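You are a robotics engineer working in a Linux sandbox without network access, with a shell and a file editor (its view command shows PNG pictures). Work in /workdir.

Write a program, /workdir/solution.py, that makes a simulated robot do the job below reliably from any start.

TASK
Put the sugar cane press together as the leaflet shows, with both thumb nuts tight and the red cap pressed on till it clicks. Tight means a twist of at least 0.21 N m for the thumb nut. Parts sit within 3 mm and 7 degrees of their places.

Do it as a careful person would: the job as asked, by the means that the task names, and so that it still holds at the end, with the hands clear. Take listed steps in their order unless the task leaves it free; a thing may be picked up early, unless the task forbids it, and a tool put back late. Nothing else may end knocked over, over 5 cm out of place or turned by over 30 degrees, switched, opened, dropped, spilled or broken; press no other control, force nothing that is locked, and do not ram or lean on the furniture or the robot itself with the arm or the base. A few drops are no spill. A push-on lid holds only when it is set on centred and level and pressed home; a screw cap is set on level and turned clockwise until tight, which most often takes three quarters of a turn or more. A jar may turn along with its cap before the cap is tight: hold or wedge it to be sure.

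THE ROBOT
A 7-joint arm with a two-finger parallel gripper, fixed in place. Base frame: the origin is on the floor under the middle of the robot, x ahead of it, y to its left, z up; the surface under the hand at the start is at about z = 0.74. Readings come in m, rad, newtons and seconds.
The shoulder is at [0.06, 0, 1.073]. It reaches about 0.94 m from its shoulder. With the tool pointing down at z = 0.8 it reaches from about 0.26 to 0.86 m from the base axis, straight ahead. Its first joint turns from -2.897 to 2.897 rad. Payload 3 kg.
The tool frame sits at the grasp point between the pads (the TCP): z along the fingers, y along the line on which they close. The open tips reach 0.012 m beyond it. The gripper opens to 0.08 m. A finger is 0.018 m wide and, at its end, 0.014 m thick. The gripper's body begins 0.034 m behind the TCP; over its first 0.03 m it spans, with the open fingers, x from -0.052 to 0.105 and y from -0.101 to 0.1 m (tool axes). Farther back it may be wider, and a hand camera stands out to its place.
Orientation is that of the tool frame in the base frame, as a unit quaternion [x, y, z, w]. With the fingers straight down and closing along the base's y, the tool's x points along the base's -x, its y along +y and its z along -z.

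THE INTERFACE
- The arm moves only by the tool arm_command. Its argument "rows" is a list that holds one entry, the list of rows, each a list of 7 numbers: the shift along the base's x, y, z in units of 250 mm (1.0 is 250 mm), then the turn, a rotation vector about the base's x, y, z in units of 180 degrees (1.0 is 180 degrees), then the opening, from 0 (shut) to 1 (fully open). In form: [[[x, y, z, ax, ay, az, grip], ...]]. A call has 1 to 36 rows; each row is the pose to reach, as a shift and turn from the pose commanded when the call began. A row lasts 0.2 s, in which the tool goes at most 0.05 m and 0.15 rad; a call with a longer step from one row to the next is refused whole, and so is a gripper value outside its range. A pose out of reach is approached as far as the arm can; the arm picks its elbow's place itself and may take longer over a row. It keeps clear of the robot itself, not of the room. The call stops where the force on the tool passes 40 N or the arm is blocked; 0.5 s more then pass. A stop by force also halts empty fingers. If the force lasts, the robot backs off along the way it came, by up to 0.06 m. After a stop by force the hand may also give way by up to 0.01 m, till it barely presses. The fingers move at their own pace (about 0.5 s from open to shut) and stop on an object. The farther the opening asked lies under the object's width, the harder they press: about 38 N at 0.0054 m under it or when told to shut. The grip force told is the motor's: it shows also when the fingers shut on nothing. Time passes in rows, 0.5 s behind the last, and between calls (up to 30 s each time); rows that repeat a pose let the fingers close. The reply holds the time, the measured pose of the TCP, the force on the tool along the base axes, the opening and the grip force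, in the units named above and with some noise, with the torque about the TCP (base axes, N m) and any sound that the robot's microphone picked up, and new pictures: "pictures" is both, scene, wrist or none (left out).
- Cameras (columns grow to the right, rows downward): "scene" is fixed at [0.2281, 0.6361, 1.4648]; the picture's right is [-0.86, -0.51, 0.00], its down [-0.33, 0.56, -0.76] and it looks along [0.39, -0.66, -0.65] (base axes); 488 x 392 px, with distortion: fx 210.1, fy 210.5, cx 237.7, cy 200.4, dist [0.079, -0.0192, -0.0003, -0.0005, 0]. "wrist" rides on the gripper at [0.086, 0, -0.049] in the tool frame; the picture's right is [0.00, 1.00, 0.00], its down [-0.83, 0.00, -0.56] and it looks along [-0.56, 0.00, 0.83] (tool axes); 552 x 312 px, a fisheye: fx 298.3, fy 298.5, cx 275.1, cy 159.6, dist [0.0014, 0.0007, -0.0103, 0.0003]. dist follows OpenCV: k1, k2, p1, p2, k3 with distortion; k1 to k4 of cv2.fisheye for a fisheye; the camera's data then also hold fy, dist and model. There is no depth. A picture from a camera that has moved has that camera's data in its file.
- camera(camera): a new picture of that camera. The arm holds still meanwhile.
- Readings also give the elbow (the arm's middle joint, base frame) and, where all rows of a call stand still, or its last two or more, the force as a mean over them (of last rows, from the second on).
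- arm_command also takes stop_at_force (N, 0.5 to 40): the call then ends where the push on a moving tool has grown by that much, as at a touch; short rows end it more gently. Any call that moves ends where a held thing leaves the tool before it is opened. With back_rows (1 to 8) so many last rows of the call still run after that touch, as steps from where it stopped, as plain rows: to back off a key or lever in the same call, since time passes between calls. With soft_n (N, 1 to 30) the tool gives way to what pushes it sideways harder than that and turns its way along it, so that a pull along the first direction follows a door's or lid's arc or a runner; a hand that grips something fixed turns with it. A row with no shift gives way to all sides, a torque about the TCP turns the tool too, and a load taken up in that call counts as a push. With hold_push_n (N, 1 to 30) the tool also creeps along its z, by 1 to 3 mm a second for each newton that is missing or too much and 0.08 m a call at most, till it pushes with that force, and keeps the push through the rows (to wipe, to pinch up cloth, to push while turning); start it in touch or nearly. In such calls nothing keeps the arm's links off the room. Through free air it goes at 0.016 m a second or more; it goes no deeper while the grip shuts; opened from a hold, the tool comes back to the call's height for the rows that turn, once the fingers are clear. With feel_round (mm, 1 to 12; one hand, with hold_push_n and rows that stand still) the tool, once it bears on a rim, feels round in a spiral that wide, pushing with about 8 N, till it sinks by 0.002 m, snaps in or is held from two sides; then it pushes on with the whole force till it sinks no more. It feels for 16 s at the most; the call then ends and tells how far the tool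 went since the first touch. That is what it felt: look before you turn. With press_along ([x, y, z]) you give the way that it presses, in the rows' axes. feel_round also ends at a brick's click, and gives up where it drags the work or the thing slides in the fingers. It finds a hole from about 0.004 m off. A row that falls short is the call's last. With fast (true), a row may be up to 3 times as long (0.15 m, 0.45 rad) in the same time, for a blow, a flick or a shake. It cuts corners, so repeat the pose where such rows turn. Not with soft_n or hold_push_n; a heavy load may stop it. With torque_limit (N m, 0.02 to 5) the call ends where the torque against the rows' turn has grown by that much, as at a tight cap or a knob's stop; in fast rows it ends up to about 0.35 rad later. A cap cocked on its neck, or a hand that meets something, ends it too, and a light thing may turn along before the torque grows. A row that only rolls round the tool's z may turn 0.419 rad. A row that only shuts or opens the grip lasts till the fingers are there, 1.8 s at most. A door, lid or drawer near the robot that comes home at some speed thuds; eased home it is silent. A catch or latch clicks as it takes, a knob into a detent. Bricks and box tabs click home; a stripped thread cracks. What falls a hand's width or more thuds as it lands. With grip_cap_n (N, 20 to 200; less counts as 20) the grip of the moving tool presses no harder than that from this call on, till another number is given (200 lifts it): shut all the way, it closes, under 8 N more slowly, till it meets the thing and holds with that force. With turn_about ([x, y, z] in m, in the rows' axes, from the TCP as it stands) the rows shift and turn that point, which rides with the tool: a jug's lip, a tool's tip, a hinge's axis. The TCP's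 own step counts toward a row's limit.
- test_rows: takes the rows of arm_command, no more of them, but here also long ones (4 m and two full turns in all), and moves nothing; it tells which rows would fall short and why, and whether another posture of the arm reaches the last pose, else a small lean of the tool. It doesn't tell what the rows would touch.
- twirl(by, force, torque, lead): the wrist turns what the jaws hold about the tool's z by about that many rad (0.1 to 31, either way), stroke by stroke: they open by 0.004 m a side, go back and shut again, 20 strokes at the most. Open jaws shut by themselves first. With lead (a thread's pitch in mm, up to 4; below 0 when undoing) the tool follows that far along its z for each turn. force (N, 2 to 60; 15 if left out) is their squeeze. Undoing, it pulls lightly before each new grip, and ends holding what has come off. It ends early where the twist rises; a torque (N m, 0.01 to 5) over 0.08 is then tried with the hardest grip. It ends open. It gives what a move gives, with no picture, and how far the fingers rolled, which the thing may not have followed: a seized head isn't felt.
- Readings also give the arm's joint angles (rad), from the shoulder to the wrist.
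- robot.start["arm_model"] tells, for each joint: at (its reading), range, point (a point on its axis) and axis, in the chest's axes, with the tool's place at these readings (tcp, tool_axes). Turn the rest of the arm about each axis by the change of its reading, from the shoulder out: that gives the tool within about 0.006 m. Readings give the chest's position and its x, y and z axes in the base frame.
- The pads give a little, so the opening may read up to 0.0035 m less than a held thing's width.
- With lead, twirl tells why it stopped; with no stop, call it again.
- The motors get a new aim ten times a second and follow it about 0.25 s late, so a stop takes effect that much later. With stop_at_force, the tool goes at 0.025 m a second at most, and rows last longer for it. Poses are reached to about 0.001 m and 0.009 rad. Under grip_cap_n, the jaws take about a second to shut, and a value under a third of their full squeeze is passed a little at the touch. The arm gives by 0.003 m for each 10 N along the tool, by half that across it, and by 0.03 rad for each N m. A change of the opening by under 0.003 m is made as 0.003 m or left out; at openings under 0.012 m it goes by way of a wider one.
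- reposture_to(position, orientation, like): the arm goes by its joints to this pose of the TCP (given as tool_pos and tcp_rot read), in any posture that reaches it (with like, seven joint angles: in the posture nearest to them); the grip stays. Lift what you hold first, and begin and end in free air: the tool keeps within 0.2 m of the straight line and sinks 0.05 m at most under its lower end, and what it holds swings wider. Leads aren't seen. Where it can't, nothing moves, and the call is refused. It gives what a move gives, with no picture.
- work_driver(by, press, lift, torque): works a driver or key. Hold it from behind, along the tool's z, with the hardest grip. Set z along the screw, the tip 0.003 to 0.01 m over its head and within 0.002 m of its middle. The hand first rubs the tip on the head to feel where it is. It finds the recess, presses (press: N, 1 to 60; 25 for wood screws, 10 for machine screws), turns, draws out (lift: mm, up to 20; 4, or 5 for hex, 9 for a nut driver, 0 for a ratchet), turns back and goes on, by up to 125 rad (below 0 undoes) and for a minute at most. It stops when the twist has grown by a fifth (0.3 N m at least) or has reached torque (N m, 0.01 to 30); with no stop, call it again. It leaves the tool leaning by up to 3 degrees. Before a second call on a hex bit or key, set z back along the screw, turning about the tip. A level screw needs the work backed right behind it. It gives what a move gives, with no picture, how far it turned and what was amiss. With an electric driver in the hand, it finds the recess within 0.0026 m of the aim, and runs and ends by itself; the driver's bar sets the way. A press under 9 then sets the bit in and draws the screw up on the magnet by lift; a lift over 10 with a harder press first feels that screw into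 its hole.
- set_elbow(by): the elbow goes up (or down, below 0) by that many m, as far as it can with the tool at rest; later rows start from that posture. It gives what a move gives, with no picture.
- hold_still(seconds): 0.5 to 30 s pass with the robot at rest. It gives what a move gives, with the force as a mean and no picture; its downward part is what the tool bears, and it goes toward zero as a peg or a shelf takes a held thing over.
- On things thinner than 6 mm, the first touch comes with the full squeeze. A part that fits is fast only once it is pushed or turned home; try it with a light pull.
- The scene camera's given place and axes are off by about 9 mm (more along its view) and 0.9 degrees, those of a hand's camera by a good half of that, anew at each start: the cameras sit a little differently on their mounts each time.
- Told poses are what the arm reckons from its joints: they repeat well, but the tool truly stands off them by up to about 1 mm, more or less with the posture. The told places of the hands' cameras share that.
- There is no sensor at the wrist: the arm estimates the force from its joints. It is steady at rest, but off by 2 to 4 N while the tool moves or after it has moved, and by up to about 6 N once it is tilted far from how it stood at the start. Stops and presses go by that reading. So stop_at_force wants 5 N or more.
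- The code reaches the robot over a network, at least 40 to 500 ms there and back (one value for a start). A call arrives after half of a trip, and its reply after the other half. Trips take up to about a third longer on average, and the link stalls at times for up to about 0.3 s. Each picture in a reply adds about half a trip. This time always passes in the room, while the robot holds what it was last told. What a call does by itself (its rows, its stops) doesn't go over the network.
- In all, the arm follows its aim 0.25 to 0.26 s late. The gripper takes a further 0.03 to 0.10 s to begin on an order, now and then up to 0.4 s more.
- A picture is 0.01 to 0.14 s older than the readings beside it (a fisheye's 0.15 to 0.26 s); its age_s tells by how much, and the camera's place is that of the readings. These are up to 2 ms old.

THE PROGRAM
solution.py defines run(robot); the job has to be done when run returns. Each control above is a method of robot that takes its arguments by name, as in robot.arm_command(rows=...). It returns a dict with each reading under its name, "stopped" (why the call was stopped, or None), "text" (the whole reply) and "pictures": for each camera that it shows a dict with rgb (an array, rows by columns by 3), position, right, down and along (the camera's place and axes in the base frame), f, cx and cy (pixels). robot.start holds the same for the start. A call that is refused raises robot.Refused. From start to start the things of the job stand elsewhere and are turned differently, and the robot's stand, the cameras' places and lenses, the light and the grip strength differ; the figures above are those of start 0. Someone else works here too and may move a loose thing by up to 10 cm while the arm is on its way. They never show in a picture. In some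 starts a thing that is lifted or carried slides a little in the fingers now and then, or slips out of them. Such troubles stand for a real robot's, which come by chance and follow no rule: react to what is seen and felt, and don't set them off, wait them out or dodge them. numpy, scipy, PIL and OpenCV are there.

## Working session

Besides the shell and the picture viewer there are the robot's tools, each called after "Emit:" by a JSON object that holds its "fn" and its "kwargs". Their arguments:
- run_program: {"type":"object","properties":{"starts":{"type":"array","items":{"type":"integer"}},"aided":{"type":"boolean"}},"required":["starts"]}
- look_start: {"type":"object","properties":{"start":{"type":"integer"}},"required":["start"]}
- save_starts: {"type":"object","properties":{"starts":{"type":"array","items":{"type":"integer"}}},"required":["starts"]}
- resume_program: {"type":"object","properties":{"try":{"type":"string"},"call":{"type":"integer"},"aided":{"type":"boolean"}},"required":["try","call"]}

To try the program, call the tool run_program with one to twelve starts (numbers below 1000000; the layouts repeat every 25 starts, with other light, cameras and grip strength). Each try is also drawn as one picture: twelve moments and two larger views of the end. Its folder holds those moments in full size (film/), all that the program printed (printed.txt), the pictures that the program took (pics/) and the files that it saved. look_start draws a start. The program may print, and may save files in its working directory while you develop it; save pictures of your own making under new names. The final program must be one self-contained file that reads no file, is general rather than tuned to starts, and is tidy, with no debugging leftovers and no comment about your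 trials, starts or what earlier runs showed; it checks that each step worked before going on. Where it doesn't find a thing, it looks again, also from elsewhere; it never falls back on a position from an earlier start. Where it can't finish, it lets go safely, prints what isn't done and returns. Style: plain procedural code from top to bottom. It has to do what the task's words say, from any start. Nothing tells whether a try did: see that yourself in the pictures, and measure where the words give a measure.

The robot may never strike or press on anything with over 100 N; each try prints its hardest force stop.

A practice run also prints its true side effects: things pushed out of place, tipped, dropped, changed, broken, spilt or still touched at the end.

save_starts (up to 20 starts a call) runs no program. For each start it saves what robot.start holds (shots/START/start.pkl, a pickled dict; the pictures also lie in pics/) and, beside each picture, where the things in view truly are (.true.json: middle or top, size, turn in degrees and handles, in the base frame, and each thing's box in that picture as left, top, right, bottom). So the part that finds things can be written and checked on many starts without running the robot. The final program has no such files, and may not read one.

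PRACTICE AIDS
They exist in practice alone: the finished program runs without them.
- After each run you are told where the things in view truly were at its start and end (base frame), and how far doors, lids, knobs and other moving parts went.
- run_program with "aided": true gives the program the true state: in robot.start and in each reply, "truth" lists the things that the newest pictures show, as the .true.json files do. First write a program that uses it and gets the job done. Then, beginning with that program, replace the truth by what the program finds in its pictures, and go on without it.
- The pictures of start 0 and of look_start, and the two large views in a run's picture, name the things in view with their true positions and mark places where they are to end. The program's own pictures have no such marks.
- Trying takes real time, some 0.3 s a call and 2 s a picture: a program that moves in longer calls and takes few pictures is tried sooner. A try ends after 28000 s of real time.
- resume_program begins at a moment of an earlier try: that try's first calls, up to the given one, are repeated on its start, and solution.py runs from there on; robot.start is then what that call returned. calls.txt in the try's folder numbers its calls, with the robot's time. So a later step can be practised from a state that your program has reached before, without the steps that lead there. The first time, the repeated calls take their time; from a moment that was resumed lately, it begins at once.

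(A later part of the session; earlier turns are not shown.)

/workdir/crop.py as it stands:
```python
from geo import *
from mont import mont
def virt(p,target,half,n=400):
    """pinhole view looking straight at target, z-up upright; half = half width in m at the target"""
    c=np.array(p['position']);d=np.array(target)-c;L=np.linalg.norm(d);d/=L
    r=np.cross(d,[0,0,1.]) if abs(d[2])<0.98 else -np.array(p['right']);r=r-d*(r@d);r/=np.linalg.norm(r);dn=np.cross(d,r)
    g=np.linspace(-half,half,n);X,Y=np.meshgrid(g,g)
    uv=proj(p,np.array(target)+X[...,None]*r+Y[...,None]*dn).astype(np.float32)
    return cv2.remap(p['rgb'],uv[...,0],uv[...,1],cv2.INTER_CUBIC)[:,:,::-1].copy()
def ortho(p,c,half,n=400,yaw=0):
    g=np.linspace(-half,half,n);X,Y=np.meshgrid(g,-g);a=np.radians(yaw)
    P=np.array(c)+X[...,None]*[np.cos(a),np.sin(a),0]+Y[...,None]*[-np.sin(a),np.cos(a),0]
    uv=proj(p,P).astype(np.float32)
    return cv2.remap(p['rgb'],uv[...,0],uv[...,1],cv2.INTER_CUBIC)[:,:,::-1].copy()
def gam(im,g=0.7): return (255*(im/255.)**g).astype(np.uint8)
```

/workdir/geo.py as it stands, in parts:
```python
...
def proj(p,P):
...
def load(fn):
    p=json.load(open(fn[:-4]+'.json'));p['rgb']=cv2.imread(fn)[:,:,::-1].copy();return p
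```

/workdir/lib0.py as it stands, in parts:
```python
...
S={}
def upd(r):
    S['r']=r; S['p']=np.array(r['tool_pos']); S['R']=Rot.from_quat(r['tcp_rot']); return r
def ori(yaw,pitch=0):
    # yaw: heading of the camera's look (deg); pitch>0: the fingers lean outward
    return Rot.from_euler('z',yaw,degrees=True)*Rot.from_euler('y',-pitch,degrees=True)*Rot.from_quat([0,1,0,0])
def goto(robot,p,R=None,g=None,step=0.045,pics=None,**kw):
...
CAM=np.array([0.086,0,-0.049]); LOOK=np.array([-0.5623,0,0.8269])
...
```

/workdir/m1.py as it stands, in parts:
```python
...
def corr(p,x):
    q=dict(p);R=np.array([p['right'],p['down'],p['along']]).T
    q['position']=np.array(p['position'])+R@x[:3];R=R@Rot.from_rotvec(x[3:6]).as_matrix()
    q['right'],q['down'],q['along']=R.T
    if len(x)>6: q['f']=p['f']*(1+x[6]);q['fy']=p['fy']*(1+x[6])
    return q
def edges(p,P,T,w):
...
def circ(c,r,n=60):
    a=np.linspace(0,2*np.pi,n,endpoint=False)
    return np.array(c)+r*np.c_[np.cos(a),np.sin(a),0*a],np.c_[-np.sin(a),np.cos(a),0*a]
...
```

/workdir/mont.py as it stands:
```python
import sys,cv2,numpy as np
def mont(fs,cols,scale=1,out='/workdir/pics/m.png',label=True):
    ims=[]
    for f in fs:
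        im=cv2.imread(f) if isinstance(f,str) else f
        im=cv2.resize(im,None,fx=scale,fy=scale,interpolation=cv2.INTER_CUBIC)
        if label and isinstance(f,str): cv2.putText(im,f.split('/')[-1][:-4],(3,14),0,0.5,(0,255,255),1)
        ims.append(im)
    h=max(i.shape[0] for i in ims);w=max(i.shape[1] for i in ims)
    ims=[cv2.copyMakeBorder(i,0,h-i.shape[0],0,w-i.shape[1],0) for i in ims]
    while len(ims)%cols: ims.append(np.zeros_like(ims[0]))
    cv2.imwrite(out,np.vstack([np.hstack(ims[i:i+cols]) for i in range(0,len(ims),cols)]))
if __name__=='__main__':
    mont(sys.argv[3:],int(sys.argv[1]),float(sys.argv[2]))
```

View /workdir/pics/m.png

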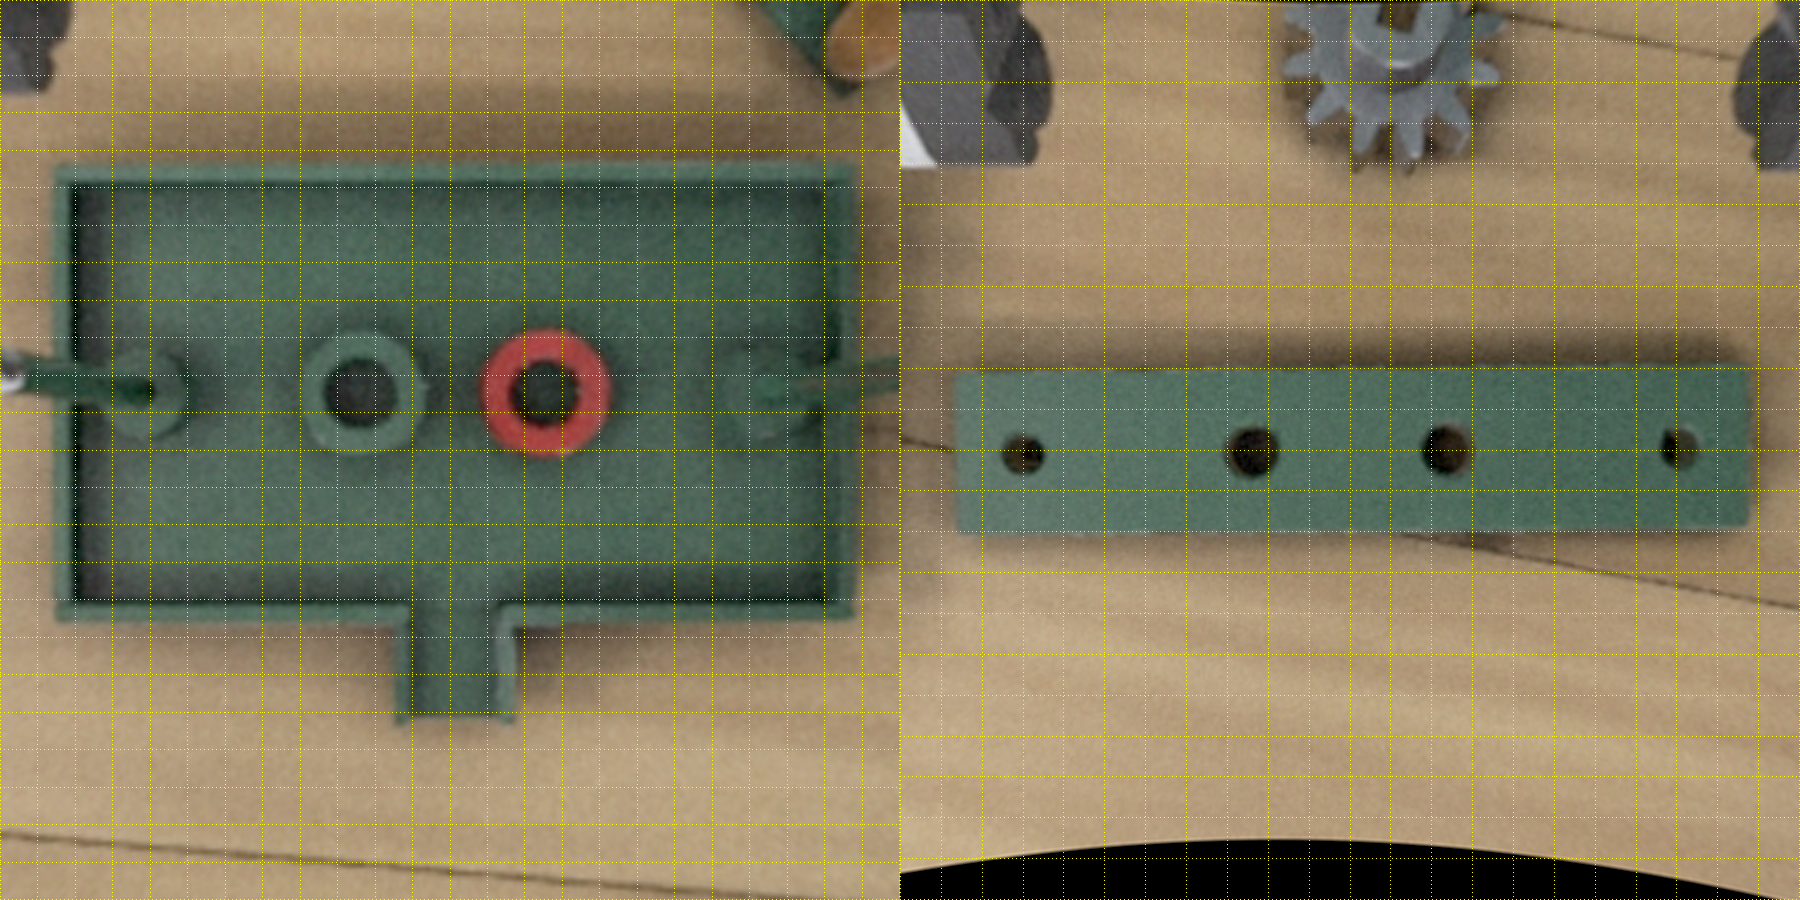

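```bash
cd /workdir; python3 - <<'E'
import json,numpy as np
A=[];gaps=[]
rad={'brass bush':.014,'short roller':.022,'drive roller':.022,'spacer sleeve':.011,'gear wheel':.0275,'thumb nut':.015,'spindle cap':.011}
def pts(t):
    a=np.radians(t['yaw']);R=np.array([[np.cos(a),-np.sin(a)],[np.sin(a),np.cos(a)]])
    if t['name'] in rad:
        b=np.linspace(0,6.28,30);return np.array(t['centre'][:2])+rad[t['name']]*np.c_[np.cos(b),np.sin(b)]
    g=np.array([(x,y) for x in np.linspace(-.5,.5,20) for y in np.linspace(-.5,.5,10)])*t['size'][:2]
    return t['centre'][:2]+g@R.T
for s in range(25):
    T=json.load(open(f'shots/{s}/pics/000_scene.true.json'))['things']
    for t in T:
        A.append((np.hypot(*t['centre'][:2]),np.degrees(np.arctan2(t['centre'][1],t['centre'][0])),s,t['name']))
    for i,a in enumerate(T):
        for b in T[:i]:
            gaps.append((np.linalg.norm(pts(a)[:,None]-pts(b)[None],axis=2).min(),s,a['name'],b['name']))
A.sort(key=lambda a:a[1]);print([(round(a[0],2),round(a[1]),a[2],a[3]) for a in A[:6]+A[-6:]])
A.sort();print([(round(float(a[0]),2),round(a[1]),a[2],a[3]) for a in A[:4]+A[-30:]])
print([(round(float(a[0]),2),round(a[1])) for a in A if 'base' in a[3]])
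gaps.sort();print([(round(float(g[0]),3),*g[1:]) for g in gaps[:20]])
E
cat lib0.py > solution.py; cat >> solution.py <<'E'
import json
def run(robot):
    upd(robot.start); S['g']=1
    T={}
    az=[-45,-19,7,33,59]
    if S['p'][1]>0: az=az[::-1]
    for a in az:
        r=np.radians(a)
        goto(robot,[0.56*np.cos(r),0.56*np.sin(r),1.1],ori(a,-18))
        q=robot.camera(camera='wrist'); print(S['p'],S['r']['stopped'],S['r']['joint angles'])
E
```

```text
[(np.float64(0.65), -72, 10, 'gear wheel'), (np.float64(0.78), -67, 10, 'gear wheel'), (np.float64(0.9), -62, 10, 'crank'), (np.float64(0.79), -60, 10, 'spindle cap'), (np.float64(0.59), -57, 10, 'top plate'), (np.float64(0.75), -56, 5, 'spindle cap'), (np.float64(0.79), 44, 2, 'brass bush'), (np.float64(0.7), 51, 2, 'short roller'), (np.float64(0.78), 51, 1, 'spacer sleeve'), (np.float64(0.65), 60, 1, 'short roller'), (np.float64(0.78), 67, 1, 'brass bush'), (np.float64(0.64), 68, 1, 'spacer sleeve')]
[(0.38, -9, 15, 'top plate'), (0.42, -14, 2, 'thumb nut'), (0.43, -1, 16, 'gear wheel'), (0.43, 15, 22, 'spacer sleeve'), (0.85, -32, 22, 'thumb nut'), (0.85, -17, 21, 'gear wheel'), (0.86, 26, 19, 'drive roller'), (0.86, 17, 8, 'brass bush'), (0.86, 27, 1, 'crank'), (0.86, -4, 8, 'crank'), (0.87, -19, 20, 'gear wheel'), (0.87, -9, 9, 'thumb nut'), (0.87, -9, 23, 'crank'), (0.87, 21, 0, 'short roller'), (0.88, -53, 5, 'gear wheel'), (0.89, 40, 21, 'drive roller'), (0.89, 36, 14, 'spacer sleeve'), (0.9, 32, 12, 'spacer sleeve'), (0.9, -14, 19, 'thumb nut'), (0.9, -62, 10, 'crank'), (0.91, -16, 24, 'spindle cap'), (0.91, -19, 14, 'crank'), (0.91, -16, 17, 'gear wheel'), (0.92, 31, 23, 'drive roller'), (0.92, -23, 22, 'thumb nut'), (0.92, 36, 17, 'short roller'), (0.92, -13, 23, 'thumb nut'), (0.93, 24, 12, 'brass bush'),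 (0.93, -14, 4, 'thumb nut'), (0.93, 26, 14, 'brass bush'), (0.95, 43, 8, 'spacer sleeve'), (0.95, 18, 16, 'short roller'), (0.95, 29, 21, 'short roller'), (0.95, -5, 5, 'spacer sleeve')]
[(0.52, 15), (0.52, 2), (0.52, 17), (0.54, 21), (0.55, 8), (0.59, -36), (0.6, 41), (0.61, 16), (0.62, 4), (0.63, 1), (0.64, 0), (0.64, 4), (0.64, 9), (0.64, 9), (0.65, 9), (0.65, -26), (0.65, 7), (0.65, 13), (0.66, 0), (0.67, 2), (0.67, 16), (0.67, 0), (0.68, 15), (0.71, 8), (0.73, 3)]
[(0.018, 9, 'crank', 'top plate'), (0.019, 0, 'crank', 'cane press base'), (0.021, 17, 'spindle cap', 'top plate'), (0.023, 19, 'spacer sleeve', 'cane press base'), (0.025, 4, 'brass bush', 'brass bush'), (0.026, 7, 'spindle cap', 'crank'), (0.026, 13, 'spindle cap', 'top plate'), (0.026, 9, 'gear wheel', 'cane press base'), (0.026, 6, 'drive roller', 'brass bush'), (0.026, 16, 'top plate', 'cane press base'), (0.026, 2, 'brass bush', 'cane press base'), (0.026, 21, 'brass bush', 'cane press base'), (0.028, 19, 'spindle cap', 'thumb nut'), (0.029, 14, 'thumb nut', 'cane press base'), (0.029, 16, 'brass bush', 'cane press base'), (0.029, 14, 'thumb nut', 'top plate'), (0.03, 3, 'brass bush', 'cane press base'), (0.03, 10, 'spacer sleeve', 'brass bush'), (0.031, 22, 'spindle cap', 'top plate'), (0.031, 18, 'gear wheel', 'cane press base')]
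```

Emit:
{"fn": "run_program", "kwargs": {"starts": [3,10]}}

```text
start 3: the program ran to its end; ended at 14 s after 10 calls; force stops 0; side effects: none; picture: runs/006_start3/film.png
truly, at the start (base frame, m): cane press base middle [0.636, 0.15, 0.807], turned -90.0 degrees; brass bush middle [0.518, 0.221, 0.75], turned -133.0 degrees; short roller middle [0.769, 0.233, 0.798], turned -174.0 degrees; spacer sleeve middle [0.596, 0.482, 0.776], turned -78.0 degrees; gear wheel middle [0.697, -0.27, 0.752], turned 156.0 degrees; brass bush middle [0.661, 0.397, 0.75], turned -7.0 degrees; drive roller middle [0.543, 0.36, 0.811], turned -136.0 degrees; spacer sleeve middle [0.472, 0.391, 0.776], turned 172.0 degrees; gear wheel middle [0.441, 0.185, 0.752], turned -77.0 degrees; top plate middle [0.518, -0.055, 0.746], turned -16.0 degrees; crank middle [0.783, -0.072, 0.771], turned -58.0 degrees; thumb nut middle [0.661, -0.08, 0.747], turned -24.0 degrees; thumb nut middle [0.552, -0.185, 0.747], turned -147.0 degrees; spindle cap middle [0.739, -0.174, 0.748], turned 178.0 degrees
truly, at the end (base frame, m): cane press base middle [0.636, 0.15, 0.807], turned -90.0 degrees; brass bush middle [0.518, 0.221, 0.75], turned -133.0 degrees; short roller middle [0.769, 0.233, 0.798], turned -174.0 degrees; spacer sleeve middle [0.596, 0.482, 0.776], turned -78.0 degrees; gear wheel middle [0.697, -0.27, 0.752], turned 156.0 degrees; brass bush middle [0.661, 0.397, 0.75], turned -7.0 degrees; drive roller middle [0.543, 0.36, 0.811], turned -136.0 degrees; spacer sleeve middle [0.472, 0.391, 0.776], turned 172.0 degrees; gear wheel middle [0.441, 0.185, 0.752], turned -77.0 degrees; top plate middle [0.518, -0.055, 0.746], turned -16.0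 degrees; crank middle [0.783, -0.072, 0.771], turned -58.0 degrees; thumb nut middle [0.661, -0.08, 0.747], turned -24.0 degrees; thumb nut middle [0.552, -0.185, 0.747], turned -147.0 degrees; spindle cap middle [0.739, -0.174, 0.748], turned 178.0 degrees
[0.2886 0.48   1.0997] None [1.011, 0.133, 0.112, 1.782, 0.016, 1.546, 0.091]
[0.4692 0.3055 1.1005] None [0.735, 0.063, -0.105, 1.869, 0.024, 1.522, 0.047]
[0.5557 0.0681 1.0996] None [0.456, 0.031, -0.325, 1.913, 0.012, 1.508, 0.009]
[ 0.5299 -0.1829  1.1001] None [0.171, 0.054, -0.552, 1.892, 0.014, 1.52, -0.052]
[ 0.3958 -0.3959  1.0999] None [0.003, 0.141, -0.911, 1.836, 0.073, 1.531, -0.152]

start 10: the program ran to its end; ended at 13 s after 10 calls; force stops 0; side effects: none; picture: runs/006_start10/film.png
truly, at the start (base frame, m): cane press base middle [0.48, -0.343, 0.807], turned 123.0 degrees; brass bush middle [0.532, -0.135, 0.75], turned 96.0 degrees; short roller middle [0.798, -0.102, 0.798], turned 113.0 degrees; spacer sleeve middle [0.65, -0.253, 0.776], turned -105.0 degrees; gear wheel middle [0.2, -0.614, 0.752], turned 82.0 degrees; brass bush middle [0.628, -0.446, 0.75], turned -90.0 degrees; drive roller middle [0.596, -0.196, 0.811], turned -73.0 degrees; spacer sleeve middle [0.48, -0.117, 0.776], turned 112.0 degrees; gear wheel middle [0.305, -0.716, 0.752], turned 147.0 degrees; top plate middle [0.32, -0.494, 0.746], turned 175.0 degrees; crank middle [0.418, -0.799, 0.771], turned -24.0 degrees; thumb nut middle [0.562, -0.515, 0.747], turned -154.0 degrees; thumb nut middle [0.475, -0.676, 0.747], turned 167.0 degrees; spindle cap middle [0.401, -0.681, 0.748], turned -138.0 degrees
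truly, at the end (base frame, m): cane press base middle [0.48, -0.343, 0.807], turned 123.0 degrees; brass bush middle [0.532, -0.135, 0.75], turned 96.0 degrees; short roller middle [0.798, -0.102, 0.798], turned 113.0 degrees; spacer sleeve middle [0.65, -0.253, 0.776], turned -105.0 degrees; gear wheel middle [0.2, -0.614, 0.752], turned 82.0 degrees; brass bush middle [0.628, -0.446, 0.75], turned -90.0 degrees; drive roller middle [0.596, -0.196, 0.811], turned -73.0 degrees; spacer sleeve middle [0.48, -0.117, 0.776], turned 112.0 degrees; gear wheel middle [0.305, -0.716, 0.752], turned 147.0 degrees; top plate middle [0.32, -0.494, 0.746], turned 175.0 degrees; crank middle [0.418, -0.799, 0.771], turned -24.0 degrees; thumb nut middle [0.562, -0.515, 0.747], turned -154.0 degrees; thumb nut middle [0.475, -0.676, 0.747], turned 167.0 degrees; spindle cap middle [0.401, -0.681, 0.748], turned -138.0 degrees
[ 0.3956 -0.3961  1.1   ] None [-0.424, 0.099, -0.452, 1.836, 0.014, 1.527, -0.096]
[ 0.5299 -0.1823  1.1001] None [-0.168, 0.042, -0.202, 1.897, 0.0, 1.513, -0.04]
[0.5551 0.0683 1.0998] None [0.086, 0.035, 0.051, 1.906, -0.002, 1.52, 0.012]
[0.4713 0.3036 1.1001] None [0.337, 0.066, 0.3, 1.869, 0.0, 1.518, 0.066]
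[0.2877 0.4807 1.1001] None [0.606, 0.152, 0.548, 1.782, -0.04, 1.545, 0.14]
```

```bash
cd /workdir; python3 mont.py 3 1.1 $(ls runs/006_start3/pics/*wrist.png | tail -5) runs/006_start3/film/$(ls runs/006_start3/film | sed -n 3p) $(ls runs/006_start10/pics/*wrist.png | tail -5); ls runs/006_start3/film; cat runs/006_start3/printed.txt | head
```

```text
00_0s.png
01_0s.png
02_6s.png
03_6s.png
04_6s.png
05_6s.png
06_11s.png
07_11s.png
08_11s.png
09_11s.png
10_14s.png
11_14s.png
[0.2886 0.48   1.0997] None [1.011, 0.133, 0.112, 1.782, 0.016, 1.546, 0.091]
[0.4692 0.3055 1.1005] None [0.735, 0.063, -0.105, 1.869, 0.024, 1.522, 0.047]
[0.5557 0.0681 1.0996] None [0.456, 0.031, -0.325, 1.913, 0.012, 1.508, 0.009]
[ 0.5299 -0.1829  1.1001] None [0.171, 0.054, -0.552, 1.892, 0.014, 1.52, -0.052]
[ 0.3958 -0.3959  1.0999] None [0.003, 0.141, -0.911, 1.836, 0.073, 1.531, -0.152]
```

View /workdir/pics/m.png

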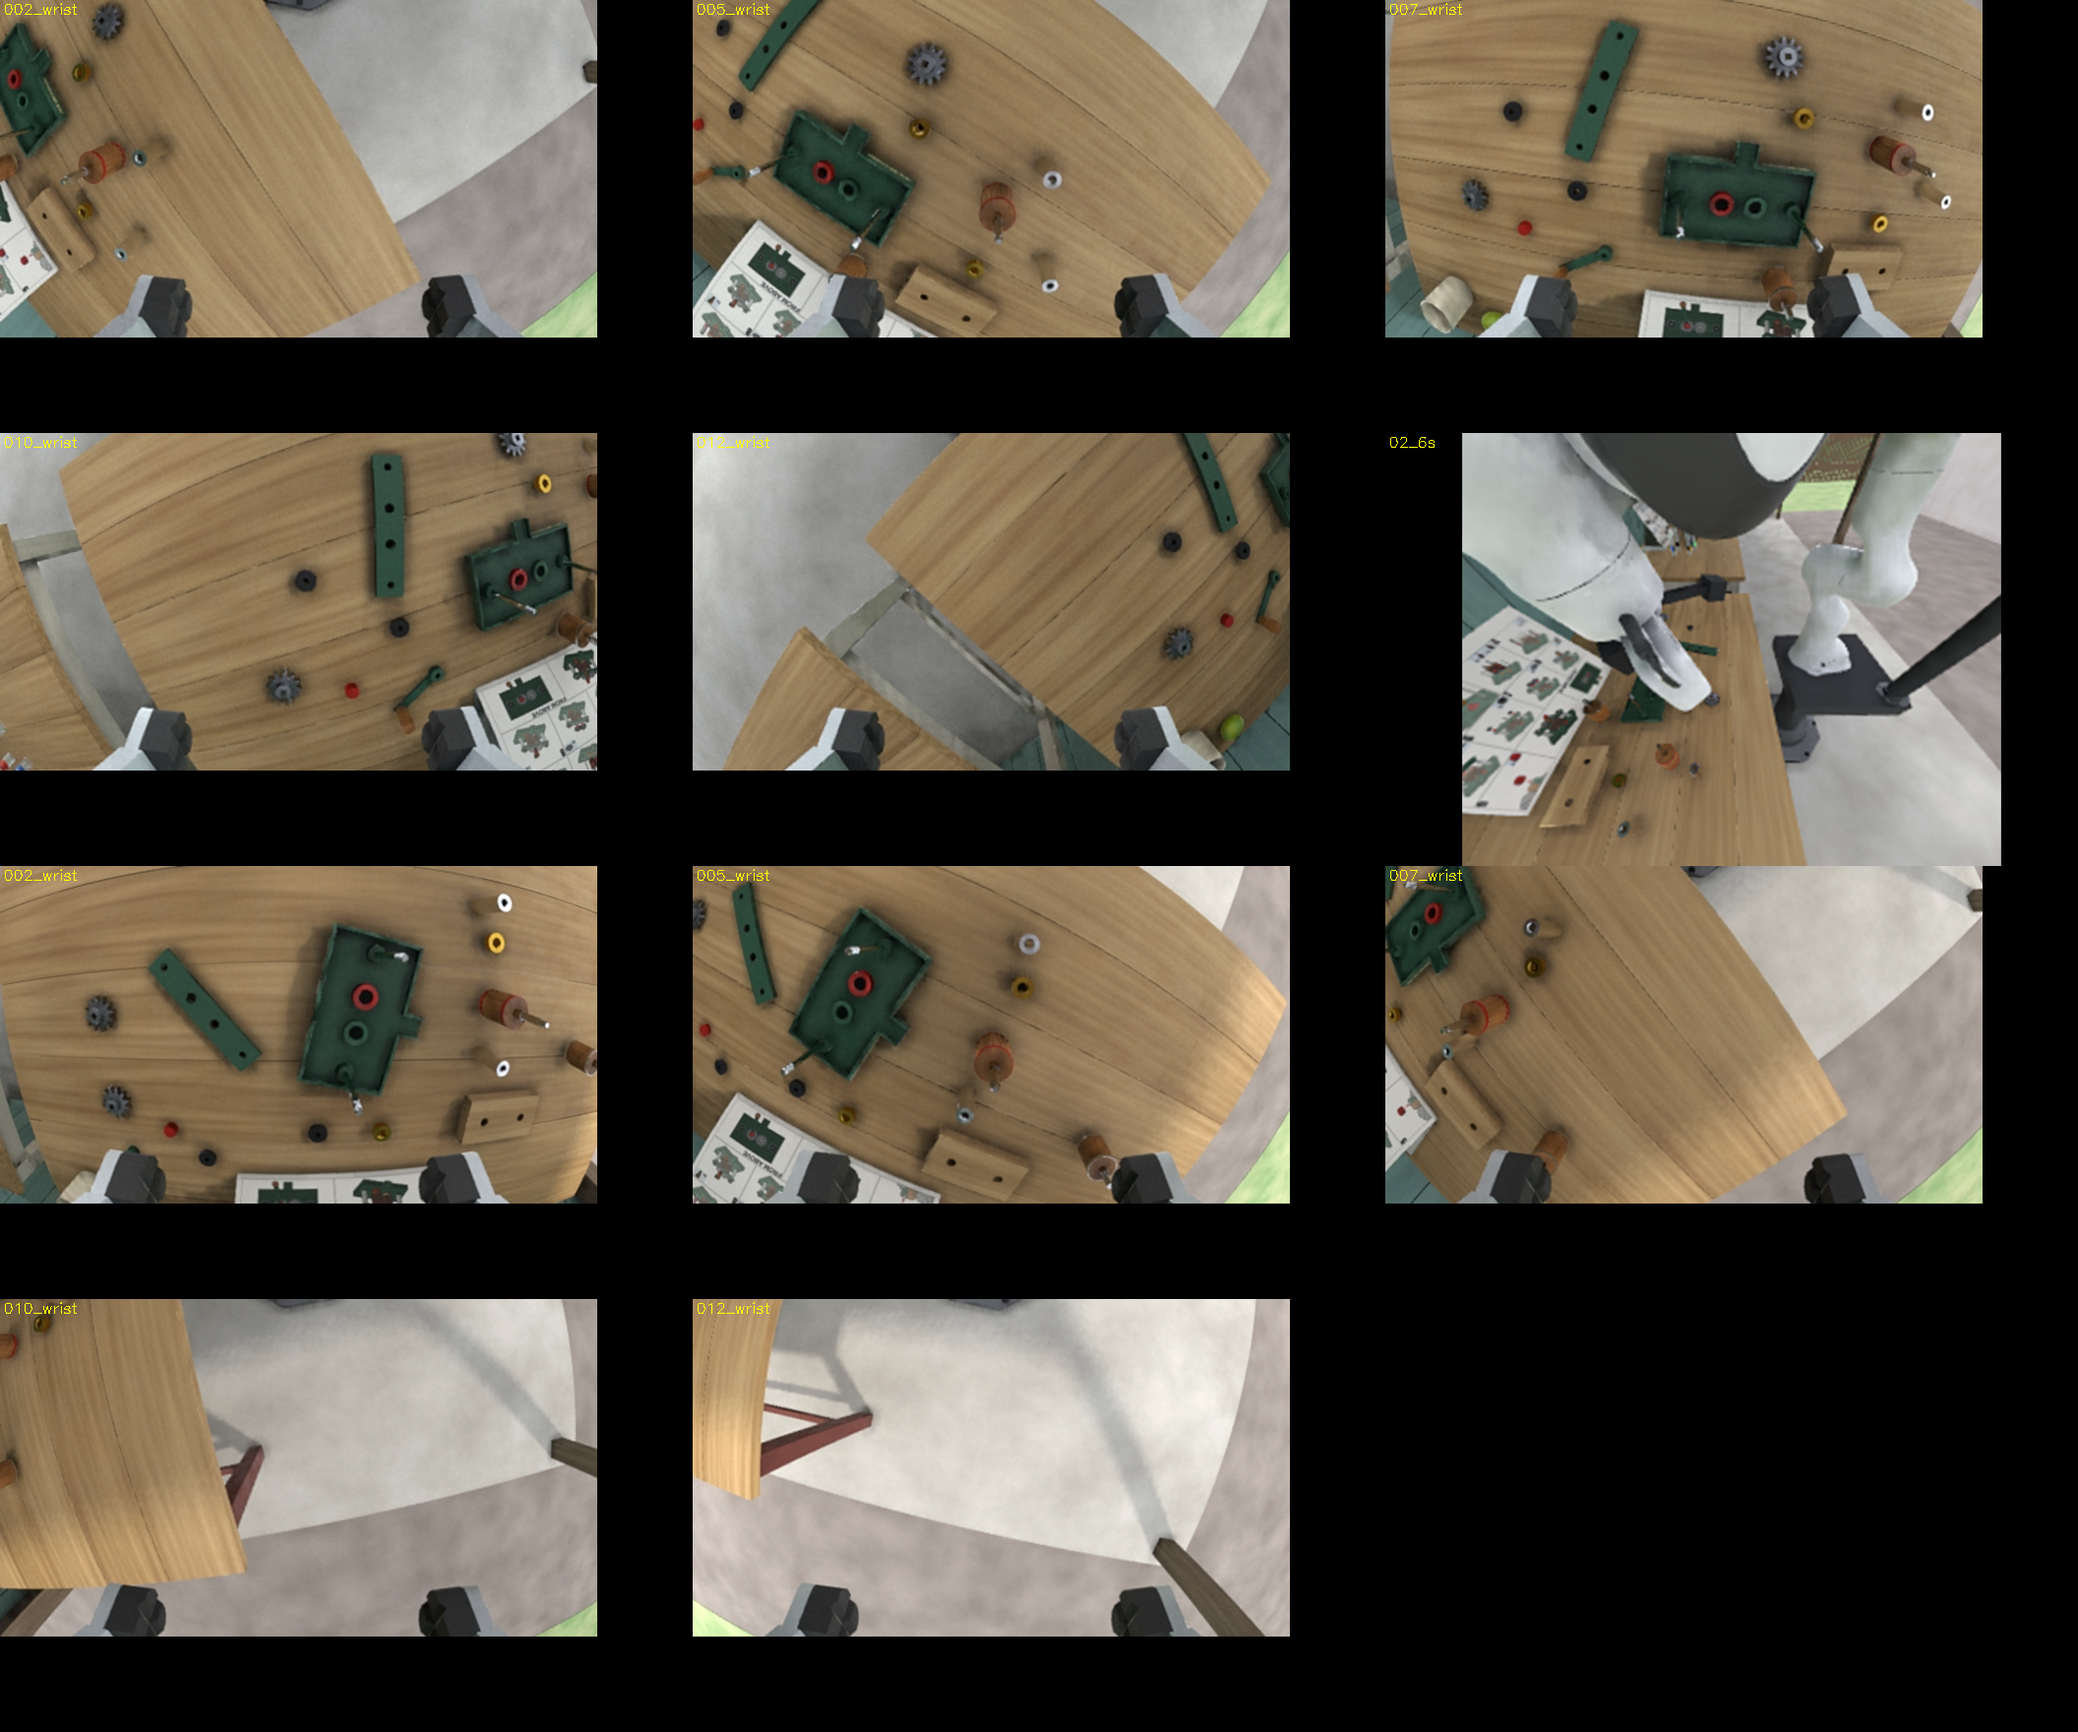

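```bash
cd /workdir; cat lib0.py > solution.py; cat >> solution.py <<'E'
def run(robot):
    upd(robot.start); S['g']=1
    t=np.array([0.636,0.136-0.0,0.76]); t=np.array([0.65,0.15,0.76])
    for dist,yaw,pitch in [(0.28,13,-25),(0.3,13,15),(0.28,-45,0),(0.28,-90,-10),(0.28,-140,-10),(0.28,-60,-30),(0.28,60,-10),(0.3,103,10),(0.28,150,-15),(0.26,103,-30)]:
        R=ori(yaw,pitch); p=np.array(t)-R.apply(LOOK)*dist-R.apply(CAM)
        r=goto(robot,p,R,pics='wrist'); a=r['pictures']['wrist']
        b=robot.camera(camera='wrist')['pictures']['wrist']
        r2=robot.hold_still(seconds=0.5)
        print(np.round(p,4),r['tool_pos'],r2['tool_pos'],a['position'],b['position'],a['age_s'],r['joint angles'],r["joints allow a turn about the tool's z of"])
        upd(r2)
    sc=robot.start['pictures']['scene']
    goto(robot,[0.55,0.15,1.05],ori(20,0))
    p=sc['position']+sc['along']*0.25+[0,0,-0.04]
    print(sc['along'])
    az=np.degrees(np.arctan2(sc['along'][1],sc['along'][0]))
    for y,g in ((az+90,1),(az+135,1),(az+180,1),(az+180,0.3),(az+45,0.3),(az,0.3)):
        goto(robot,p,ori(y,0),g=g,pics='both');print(y,S['p'])
E
```

```text
(no output)
```

Emit:
{"fn": "run_program", "kwargs": {"starts": [3]}}

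```text
start 3: the program ran to its end; ended at 63 s after 37 calls; force stops 0; side effects: none; picture: runs/007_start3/film.png
truly, at the start (base frame, m): cane press base middle [0.636, 0.15, 0.807], turned -90.0 degrees; brass bush middle [0.518, 0.221, 0.75], turned -133.0 degrees; short roller middle [0.769, 0.233, 0.798], turned -174.0 degrees; spacer sleeve middle [0.596, 0.482, 0.776], turned -78.0 degrees; gear wheel middle [0.697, -0.27, 0.752], turned 156.0 degrees; brass bush middle [0.661, 0.397, 0.75], turned -7.0 degrees; drive roller middle [0.543, 0.36, 0.811], turned -136.0 degrees; spacer sleeve middle [0.472, 0.391, 0.776], turned 172.0 degrees; gear wheel middle [0.441, 0.185, 0.752], turned -77.0 degrees; top plate middle [0.518, -0.055, 0.746], turned -16.0 degrees; crank middle [0.783, -0.072, 0.771], turned -58.0 degrees; thumb nut middle [0.661, -0.08, 0.747], turned -24.0 degrees; thumb nut middle [0.552, -0.185, 0.747], turned -147.0 degrees; spindle cap middle [0.739, -0.174, 0.748], turned 178.0 degrees
truly, at the end (base frame, m): cane press base middle [0.636, 0.15, 0.807], turned -90.0 degrees; brass bush middle [0.518, 0.221, 0.75], turned -133.0 degrees; short roller middle [0.769, 0.233, 0.798], turned -174.0 degrees; spacer sleeve middle [0.596, 0.482, 0.776], turned -78.0 degrees; gear wheel middle [0.697, -0.27, 0.752], turned 156.0 degrees; brass bush middle [0.661, 0.397, 0.75], turned -7.0 degrees; drive roller middle [0.543, 0.36, 0.811], turned -136.0 degrees; spacer sleeve middle [0.472, 0.391, 0.776], turned 172.0 degrees; gear wheel middle [0.441, 0.185, 0.752], turned -77.0 degrees; top plate middle [0.518, -0.055, 0.746], turned -16.0 degrees; crank middle [0.783, -0.072, 0.771], turned -58.0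 degrees; thumb nut middle [0.661, -0.08, 0.747], turned -24.0 degrees; spindle cap middle [0.739, -0.174, 0.748], turned 178.0 degrees
[0.6621 0.1528 0.9556] [0.6626, 0.1529, 0.9558] [0.6621, 0.1523, 0.9553] [0.6073 0.1401 1.037 ] [0.6069 0.1395 1.0363] 0.217 [0.485, 0.642, -0.318, 1.424, 0.171, 1.546, -0.082] [2.443, -3.84]
[0.522  0.1204 0.9309] [0.5222, 0.1206, 0.9314] [0.5223, 0.1205, 0.9314] [0.4294 0.0983 0.9564] [0.4296 0.0984 0.9566] 0.225 [0.606, -0.051, -0.36, 2.639, -0.075, 0.286, 0.079] [1.92, -3.665]
[0.5995 0.2005 0.9425] [0.5993, 0.2012, 0.9413] [0.5991, 0.2012, 0.9416] [0.5397 0.2623 0.9906] [0.5393 0.262  0.9909] 0.209 [0.653, 0.257, -0.304, 2.103, 0.105, 0.799, 1.08] [1.047, -4.887]
[0.65   0.1887 0.9522] [0.6509, 0.1885, 0.9527] [0.6507, 0.1885, 0.9528] [0.6514 0.2646 1.0161] [0.6506 0.2646 1.0162] 0.224 [0.635, 0.353, -0.384, 1.955, 0.398, 0.848, 1.587] [0.524, -5.411]
[0.6796 0.1749 0.9522] [0.6798, 0.1747, 0.9535] [0.6796, 0.1745, 0.9526] [0.7387 0.2233 1.017 ] [0.7385 0.2229 1.0162] 0.234 [1.332, 0.852, -1.272, 1.885, 1.082, 1.052, 2.075] [0.0, -6.109]
[0.6647 0.1245 0.9538] [0.6642, 0.1241, 0.9532] [0.6642, 0.1241, 0.9532] [0.6396 0.1672 1.039 ] [0.6397 0.1673 1.0389] 0.208 [0.831, 0.7, -0.958, 1.686, 0.974, 1.508, 0.632] [1.396, -4.363]
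[0.6307 0.1165 0.9522] [0.631, 0.1174, 0.9522] [0.631, 0.1173, 0.9521] [0.5939 0.0509 1.0153] [0.5937 0.051  1.0153] 0.232 [1.068, 0.468, -0.908, 1.955, 0.276, 1.026, -1.016] [3.491, -2.793]
[0.6761 0.037  0.9417] [0.6762, 0.037, 0.9422] [0.6761, 0.0367, 0.9421] [ 0.6975 -0.054   0.9759] [ 0.6968 -0.0543  0.9757] 0.208 [0.592, 0.445, -0.627, 1.897, 0.527, 0.974, -2.115] [4.538, -1.571]
[0.6689 0.1391 0.9548] [0.6683, 0.1395, 0.9549] [0.6685, 0.1393, 0.9551] [0.73   0.1047 1.0247] [0.73   0.1043 1.0251] 0.224 [0.908, 0.365, -0.677, 2.065, 0.058, 0.606, -2.382] [5.061, -1.396]
[0.6431 0.1801 0.9339] [0.6433, 0.1796, 0.9337] [0.6433, 0.1797, 0.9336] [0.6546 0.1307 1.0197] [0.6548 0.1308 1.0196] 0.22 [1.257, 0.63, -0.932, 1.915, -0.033, 0.918, -1.37] [4.014, -2.443]
[-0.0174 -0.662  -0.7493]
-1.5056149231470783 [0.3946 0.3261 1.0821]
43.49438507685292 [0.3962 0.326  1.0811]
88.49438507685292 [0.3955 0.326  1.0816]
88.49438507685292 [0.3951 0.326  1.0816]
-46.50561492314708 [0.395  0.3262 1.0818]
-91.50561492314708 [0.396  0.3251 1.0813]
```

```bash
cd /workdir; python3 mont.py 3 1.3 $(ls runs/007_start3/pics/*scene.png | tail -6)
```

```text
(no output)
```

View /workdir/pics/m.png

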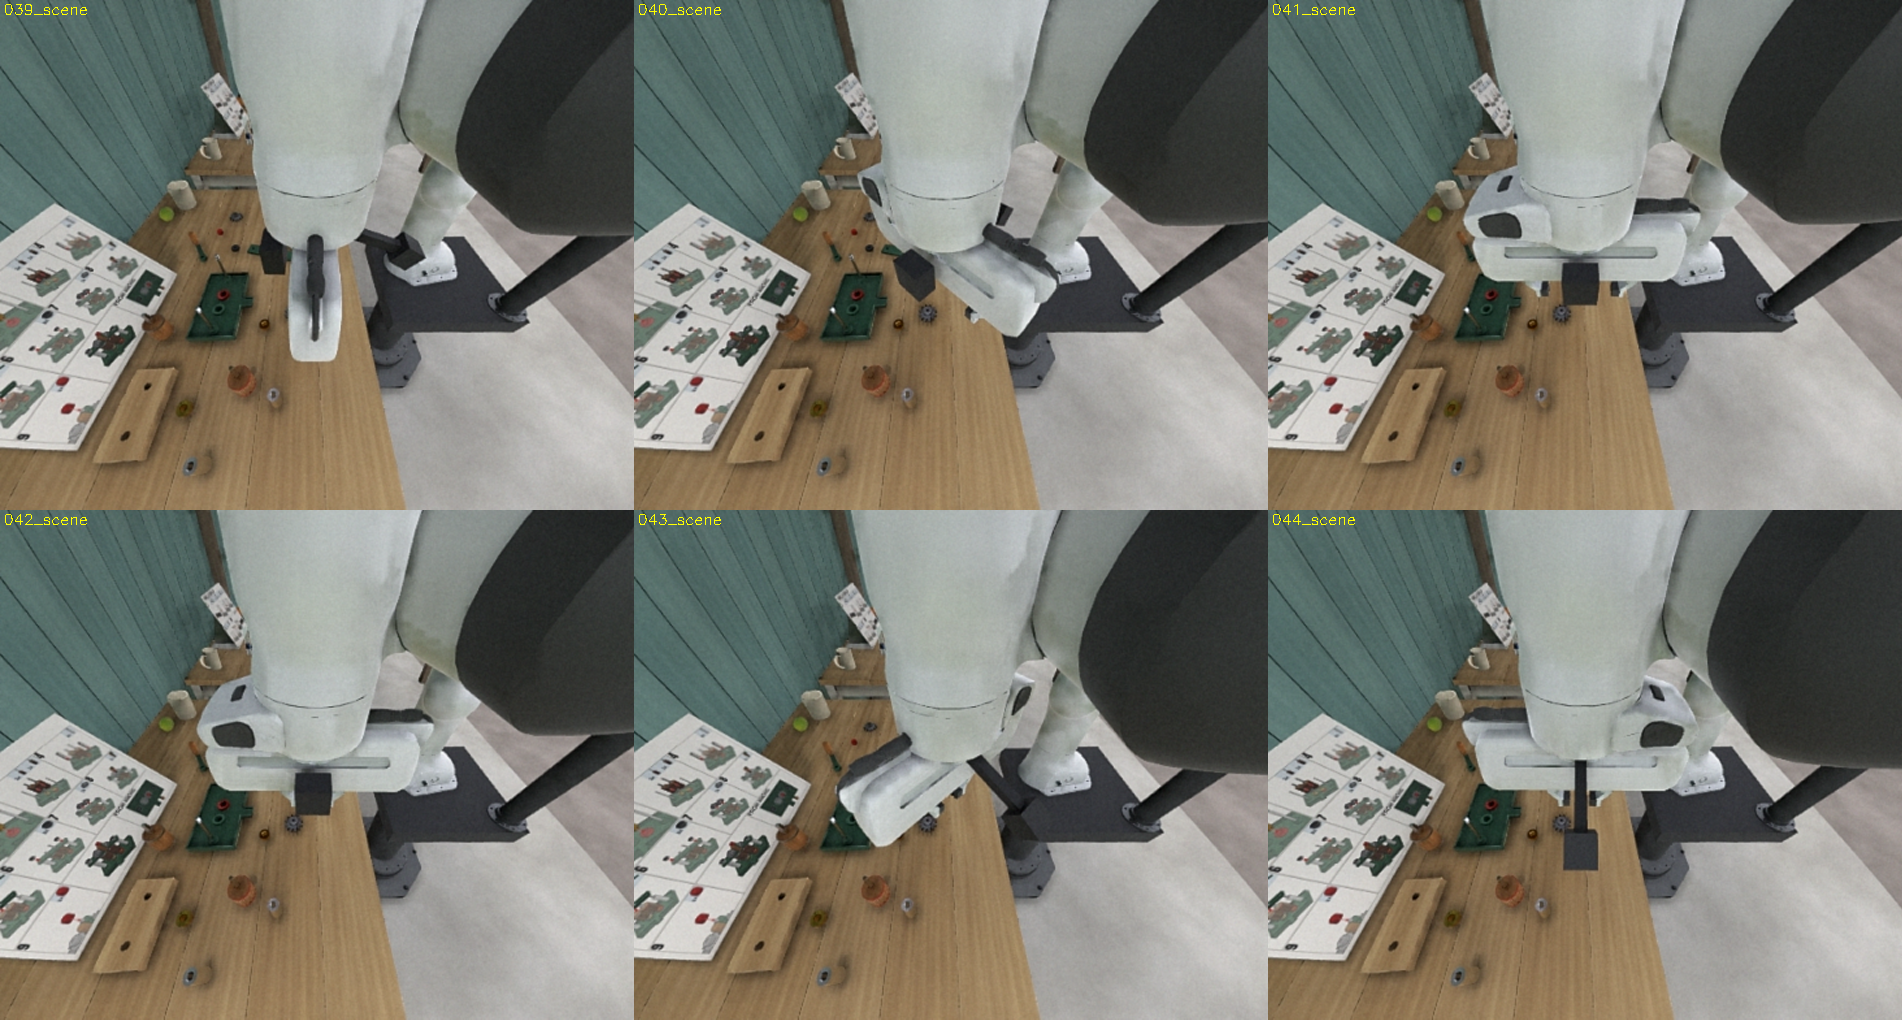

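```bash
cd /workdir; cat > m2.py <<'E'
from m1 import *
fs=sorted(glob.glob('runs/007_start3/pics/*wrist.png'))[1:21][1::2];V=[load(f) for f in fs]
def seg(a,b,n=25):
    a=np.array(a);b=np.array(b);s=np.linspace(0.05,0.95,n)[:,None];return a+(b-a)*s,np.tile((b-a)/np.linalg.norm(b-a),(n,1))
# red ring centroid init
U=[]
for p in V:
    im=p['rgb'].astype(float);m=((im[...,0]>1.9*im[...,1])&(im[...,0]>1.7*im[...,2])&(im[...,0]>60)).astype(np.uint8)
    n,l,st,ce=cv2.connectedComponentsWithStats(m);u=proj(p,[0.65,0.126,0.76]);k=min((i for i in range(1,n) if st[i,4]>150),key=lambda i:np.linalg.norm(ce[i]-u));U.append(ce[k])
f=lambda x:np.r_[np.concatenate([proj(corr(p,x[:6]),x[6:9])-u for p,u in zip(V,U)]),x[:3]/0.01,x[3:6]/0.015]
s=least_squares(f,np.r_[np.zeros(6),0.65,0.126,0.76],x_scale=0.01);print(s.x,np.abs(s.fun).max())
x=s.x
names='bx by yaw zs Rs rs zr hx hy wall d'.split()
q=np.r_[x[:6],0,x[6],x[7]+0.024,-np.pi/2,x[8]+0.002,0.0165,0.0095,0.76,0.105,0.06,0.004,0.024]
def model(q,p):
    bx,by,yaw,zs,Rs,rs,zr,hx,hy,w,d=q[7:]
    R=Rot.from_euler('z',yaw).as_matrix();e=R.T@(np.array(p['position'])-[bx,by,0]);L=[]
    for sx in(-1,1):
        L+=[circ([sx*d,0,zs],Rs),circ([sx*d,0,zs],rs,40)]
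        L+=[seg([sx*hx,-hy,zr],[sx*hx,hy,zr]),seg([sx*(hx-w),-hy+w,zr],[sx*(hx-w),hy-w,zr])]
        L+=[seg([sx*hx,-hy,zr],[sx*.02,-hy,zr]),seg([sx*hx,-hy+w,zr],[sx*.02,-hy+w,zr])]
    L+=[seg([-hx,hy,zr],[hx,hy,zr],50),seg([-hx,hy-w,zr],[hx,hy-w,zr],50)]
    return np.vstack([l[0] for l in L])@R.T+[bx,by,0],np.vstack([l[1] for l in L])@R.T
for w in(5,3,2,2,1.5,1.5):
    E=[edges(corr(p,q[:7]),*model(q,p),w) for p in V]
    def f(q): return np.concatenate([((proj(corr(p,q[:7]),model(q,p)[0])-u)*n).sum(1)*k for p,(u,n,k) in zip(V,E)]+[[q[6]*1e5*FIX]])
    FIX=1
    s=least_squares(f,q,x_scale=0.01,loss='cauchy',f_scale=0.4);q=s.x
print(np.round(q[:7],5),dict(zip(names,np.round(q[7:],5).tolist())),np.median(np.abs(s.fun[s.fun!=0])))
FIX=0;s=least_squares(f,q,x_scale=0.01,loss='cauchy',f_scale=0.4);print(np.round(s.x[:7],5),dict(zip(names,np.round(s.x[7:],5).tolist())),np.median(np.abs(s.fun[s.fun!=0])))
for p,(u,n,k) in zip(V,E):
    g=lambda d:((proj(corr(p,q[:7]),model(q,p)[0]+[d[0],d[1],0])-u)*n).sum(1)*k
    print(np.round(least_squares(g,[0,0],x_scale=.001,loss='cauchy',f_scale=.4).x*1000,2),end=' ')
np.save('he3.npy',q)
ims=[]
for p in V[:6]:
    c=corr(p,q[:7]);im=cv2.resize(gam(p['rgb'][:,:,::-1]),None,fx=2,fy=2,interpolation=cv2.INTER_CUBIC)
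    for u in proj(c,model(q,p)[0]): cv2.circle(im,tuple(np.round(u*2+.5).astype(int)),0,(0,255,255),1)
    ims.append(im[40:560,250:850])
mont(ims,3)
E
python3 m2.py
```

```text
Traceback (most recent call last):
  File "/workdir/m2.py", line 9, in <module>
    n,l,st,ce=cv2.connectedComponentsWithStats(m);u=proj(p,[0.65,0.126,0.76]);k=min((i for i in range(1,n) if st[i,4]>150),key=lambda i:np.linalg.norm(ce[i]-u));U.append(ce[k])
                                                                                ~~~^^^^^^^^^^^^^^^^^^^^^^^^^^^^^^^^^^^^^^^^^^^^^^^^^^^^^^^^^^^^^^^^^^^^^^^^^^^^^
ValueError: min() iterable argument is empty
```

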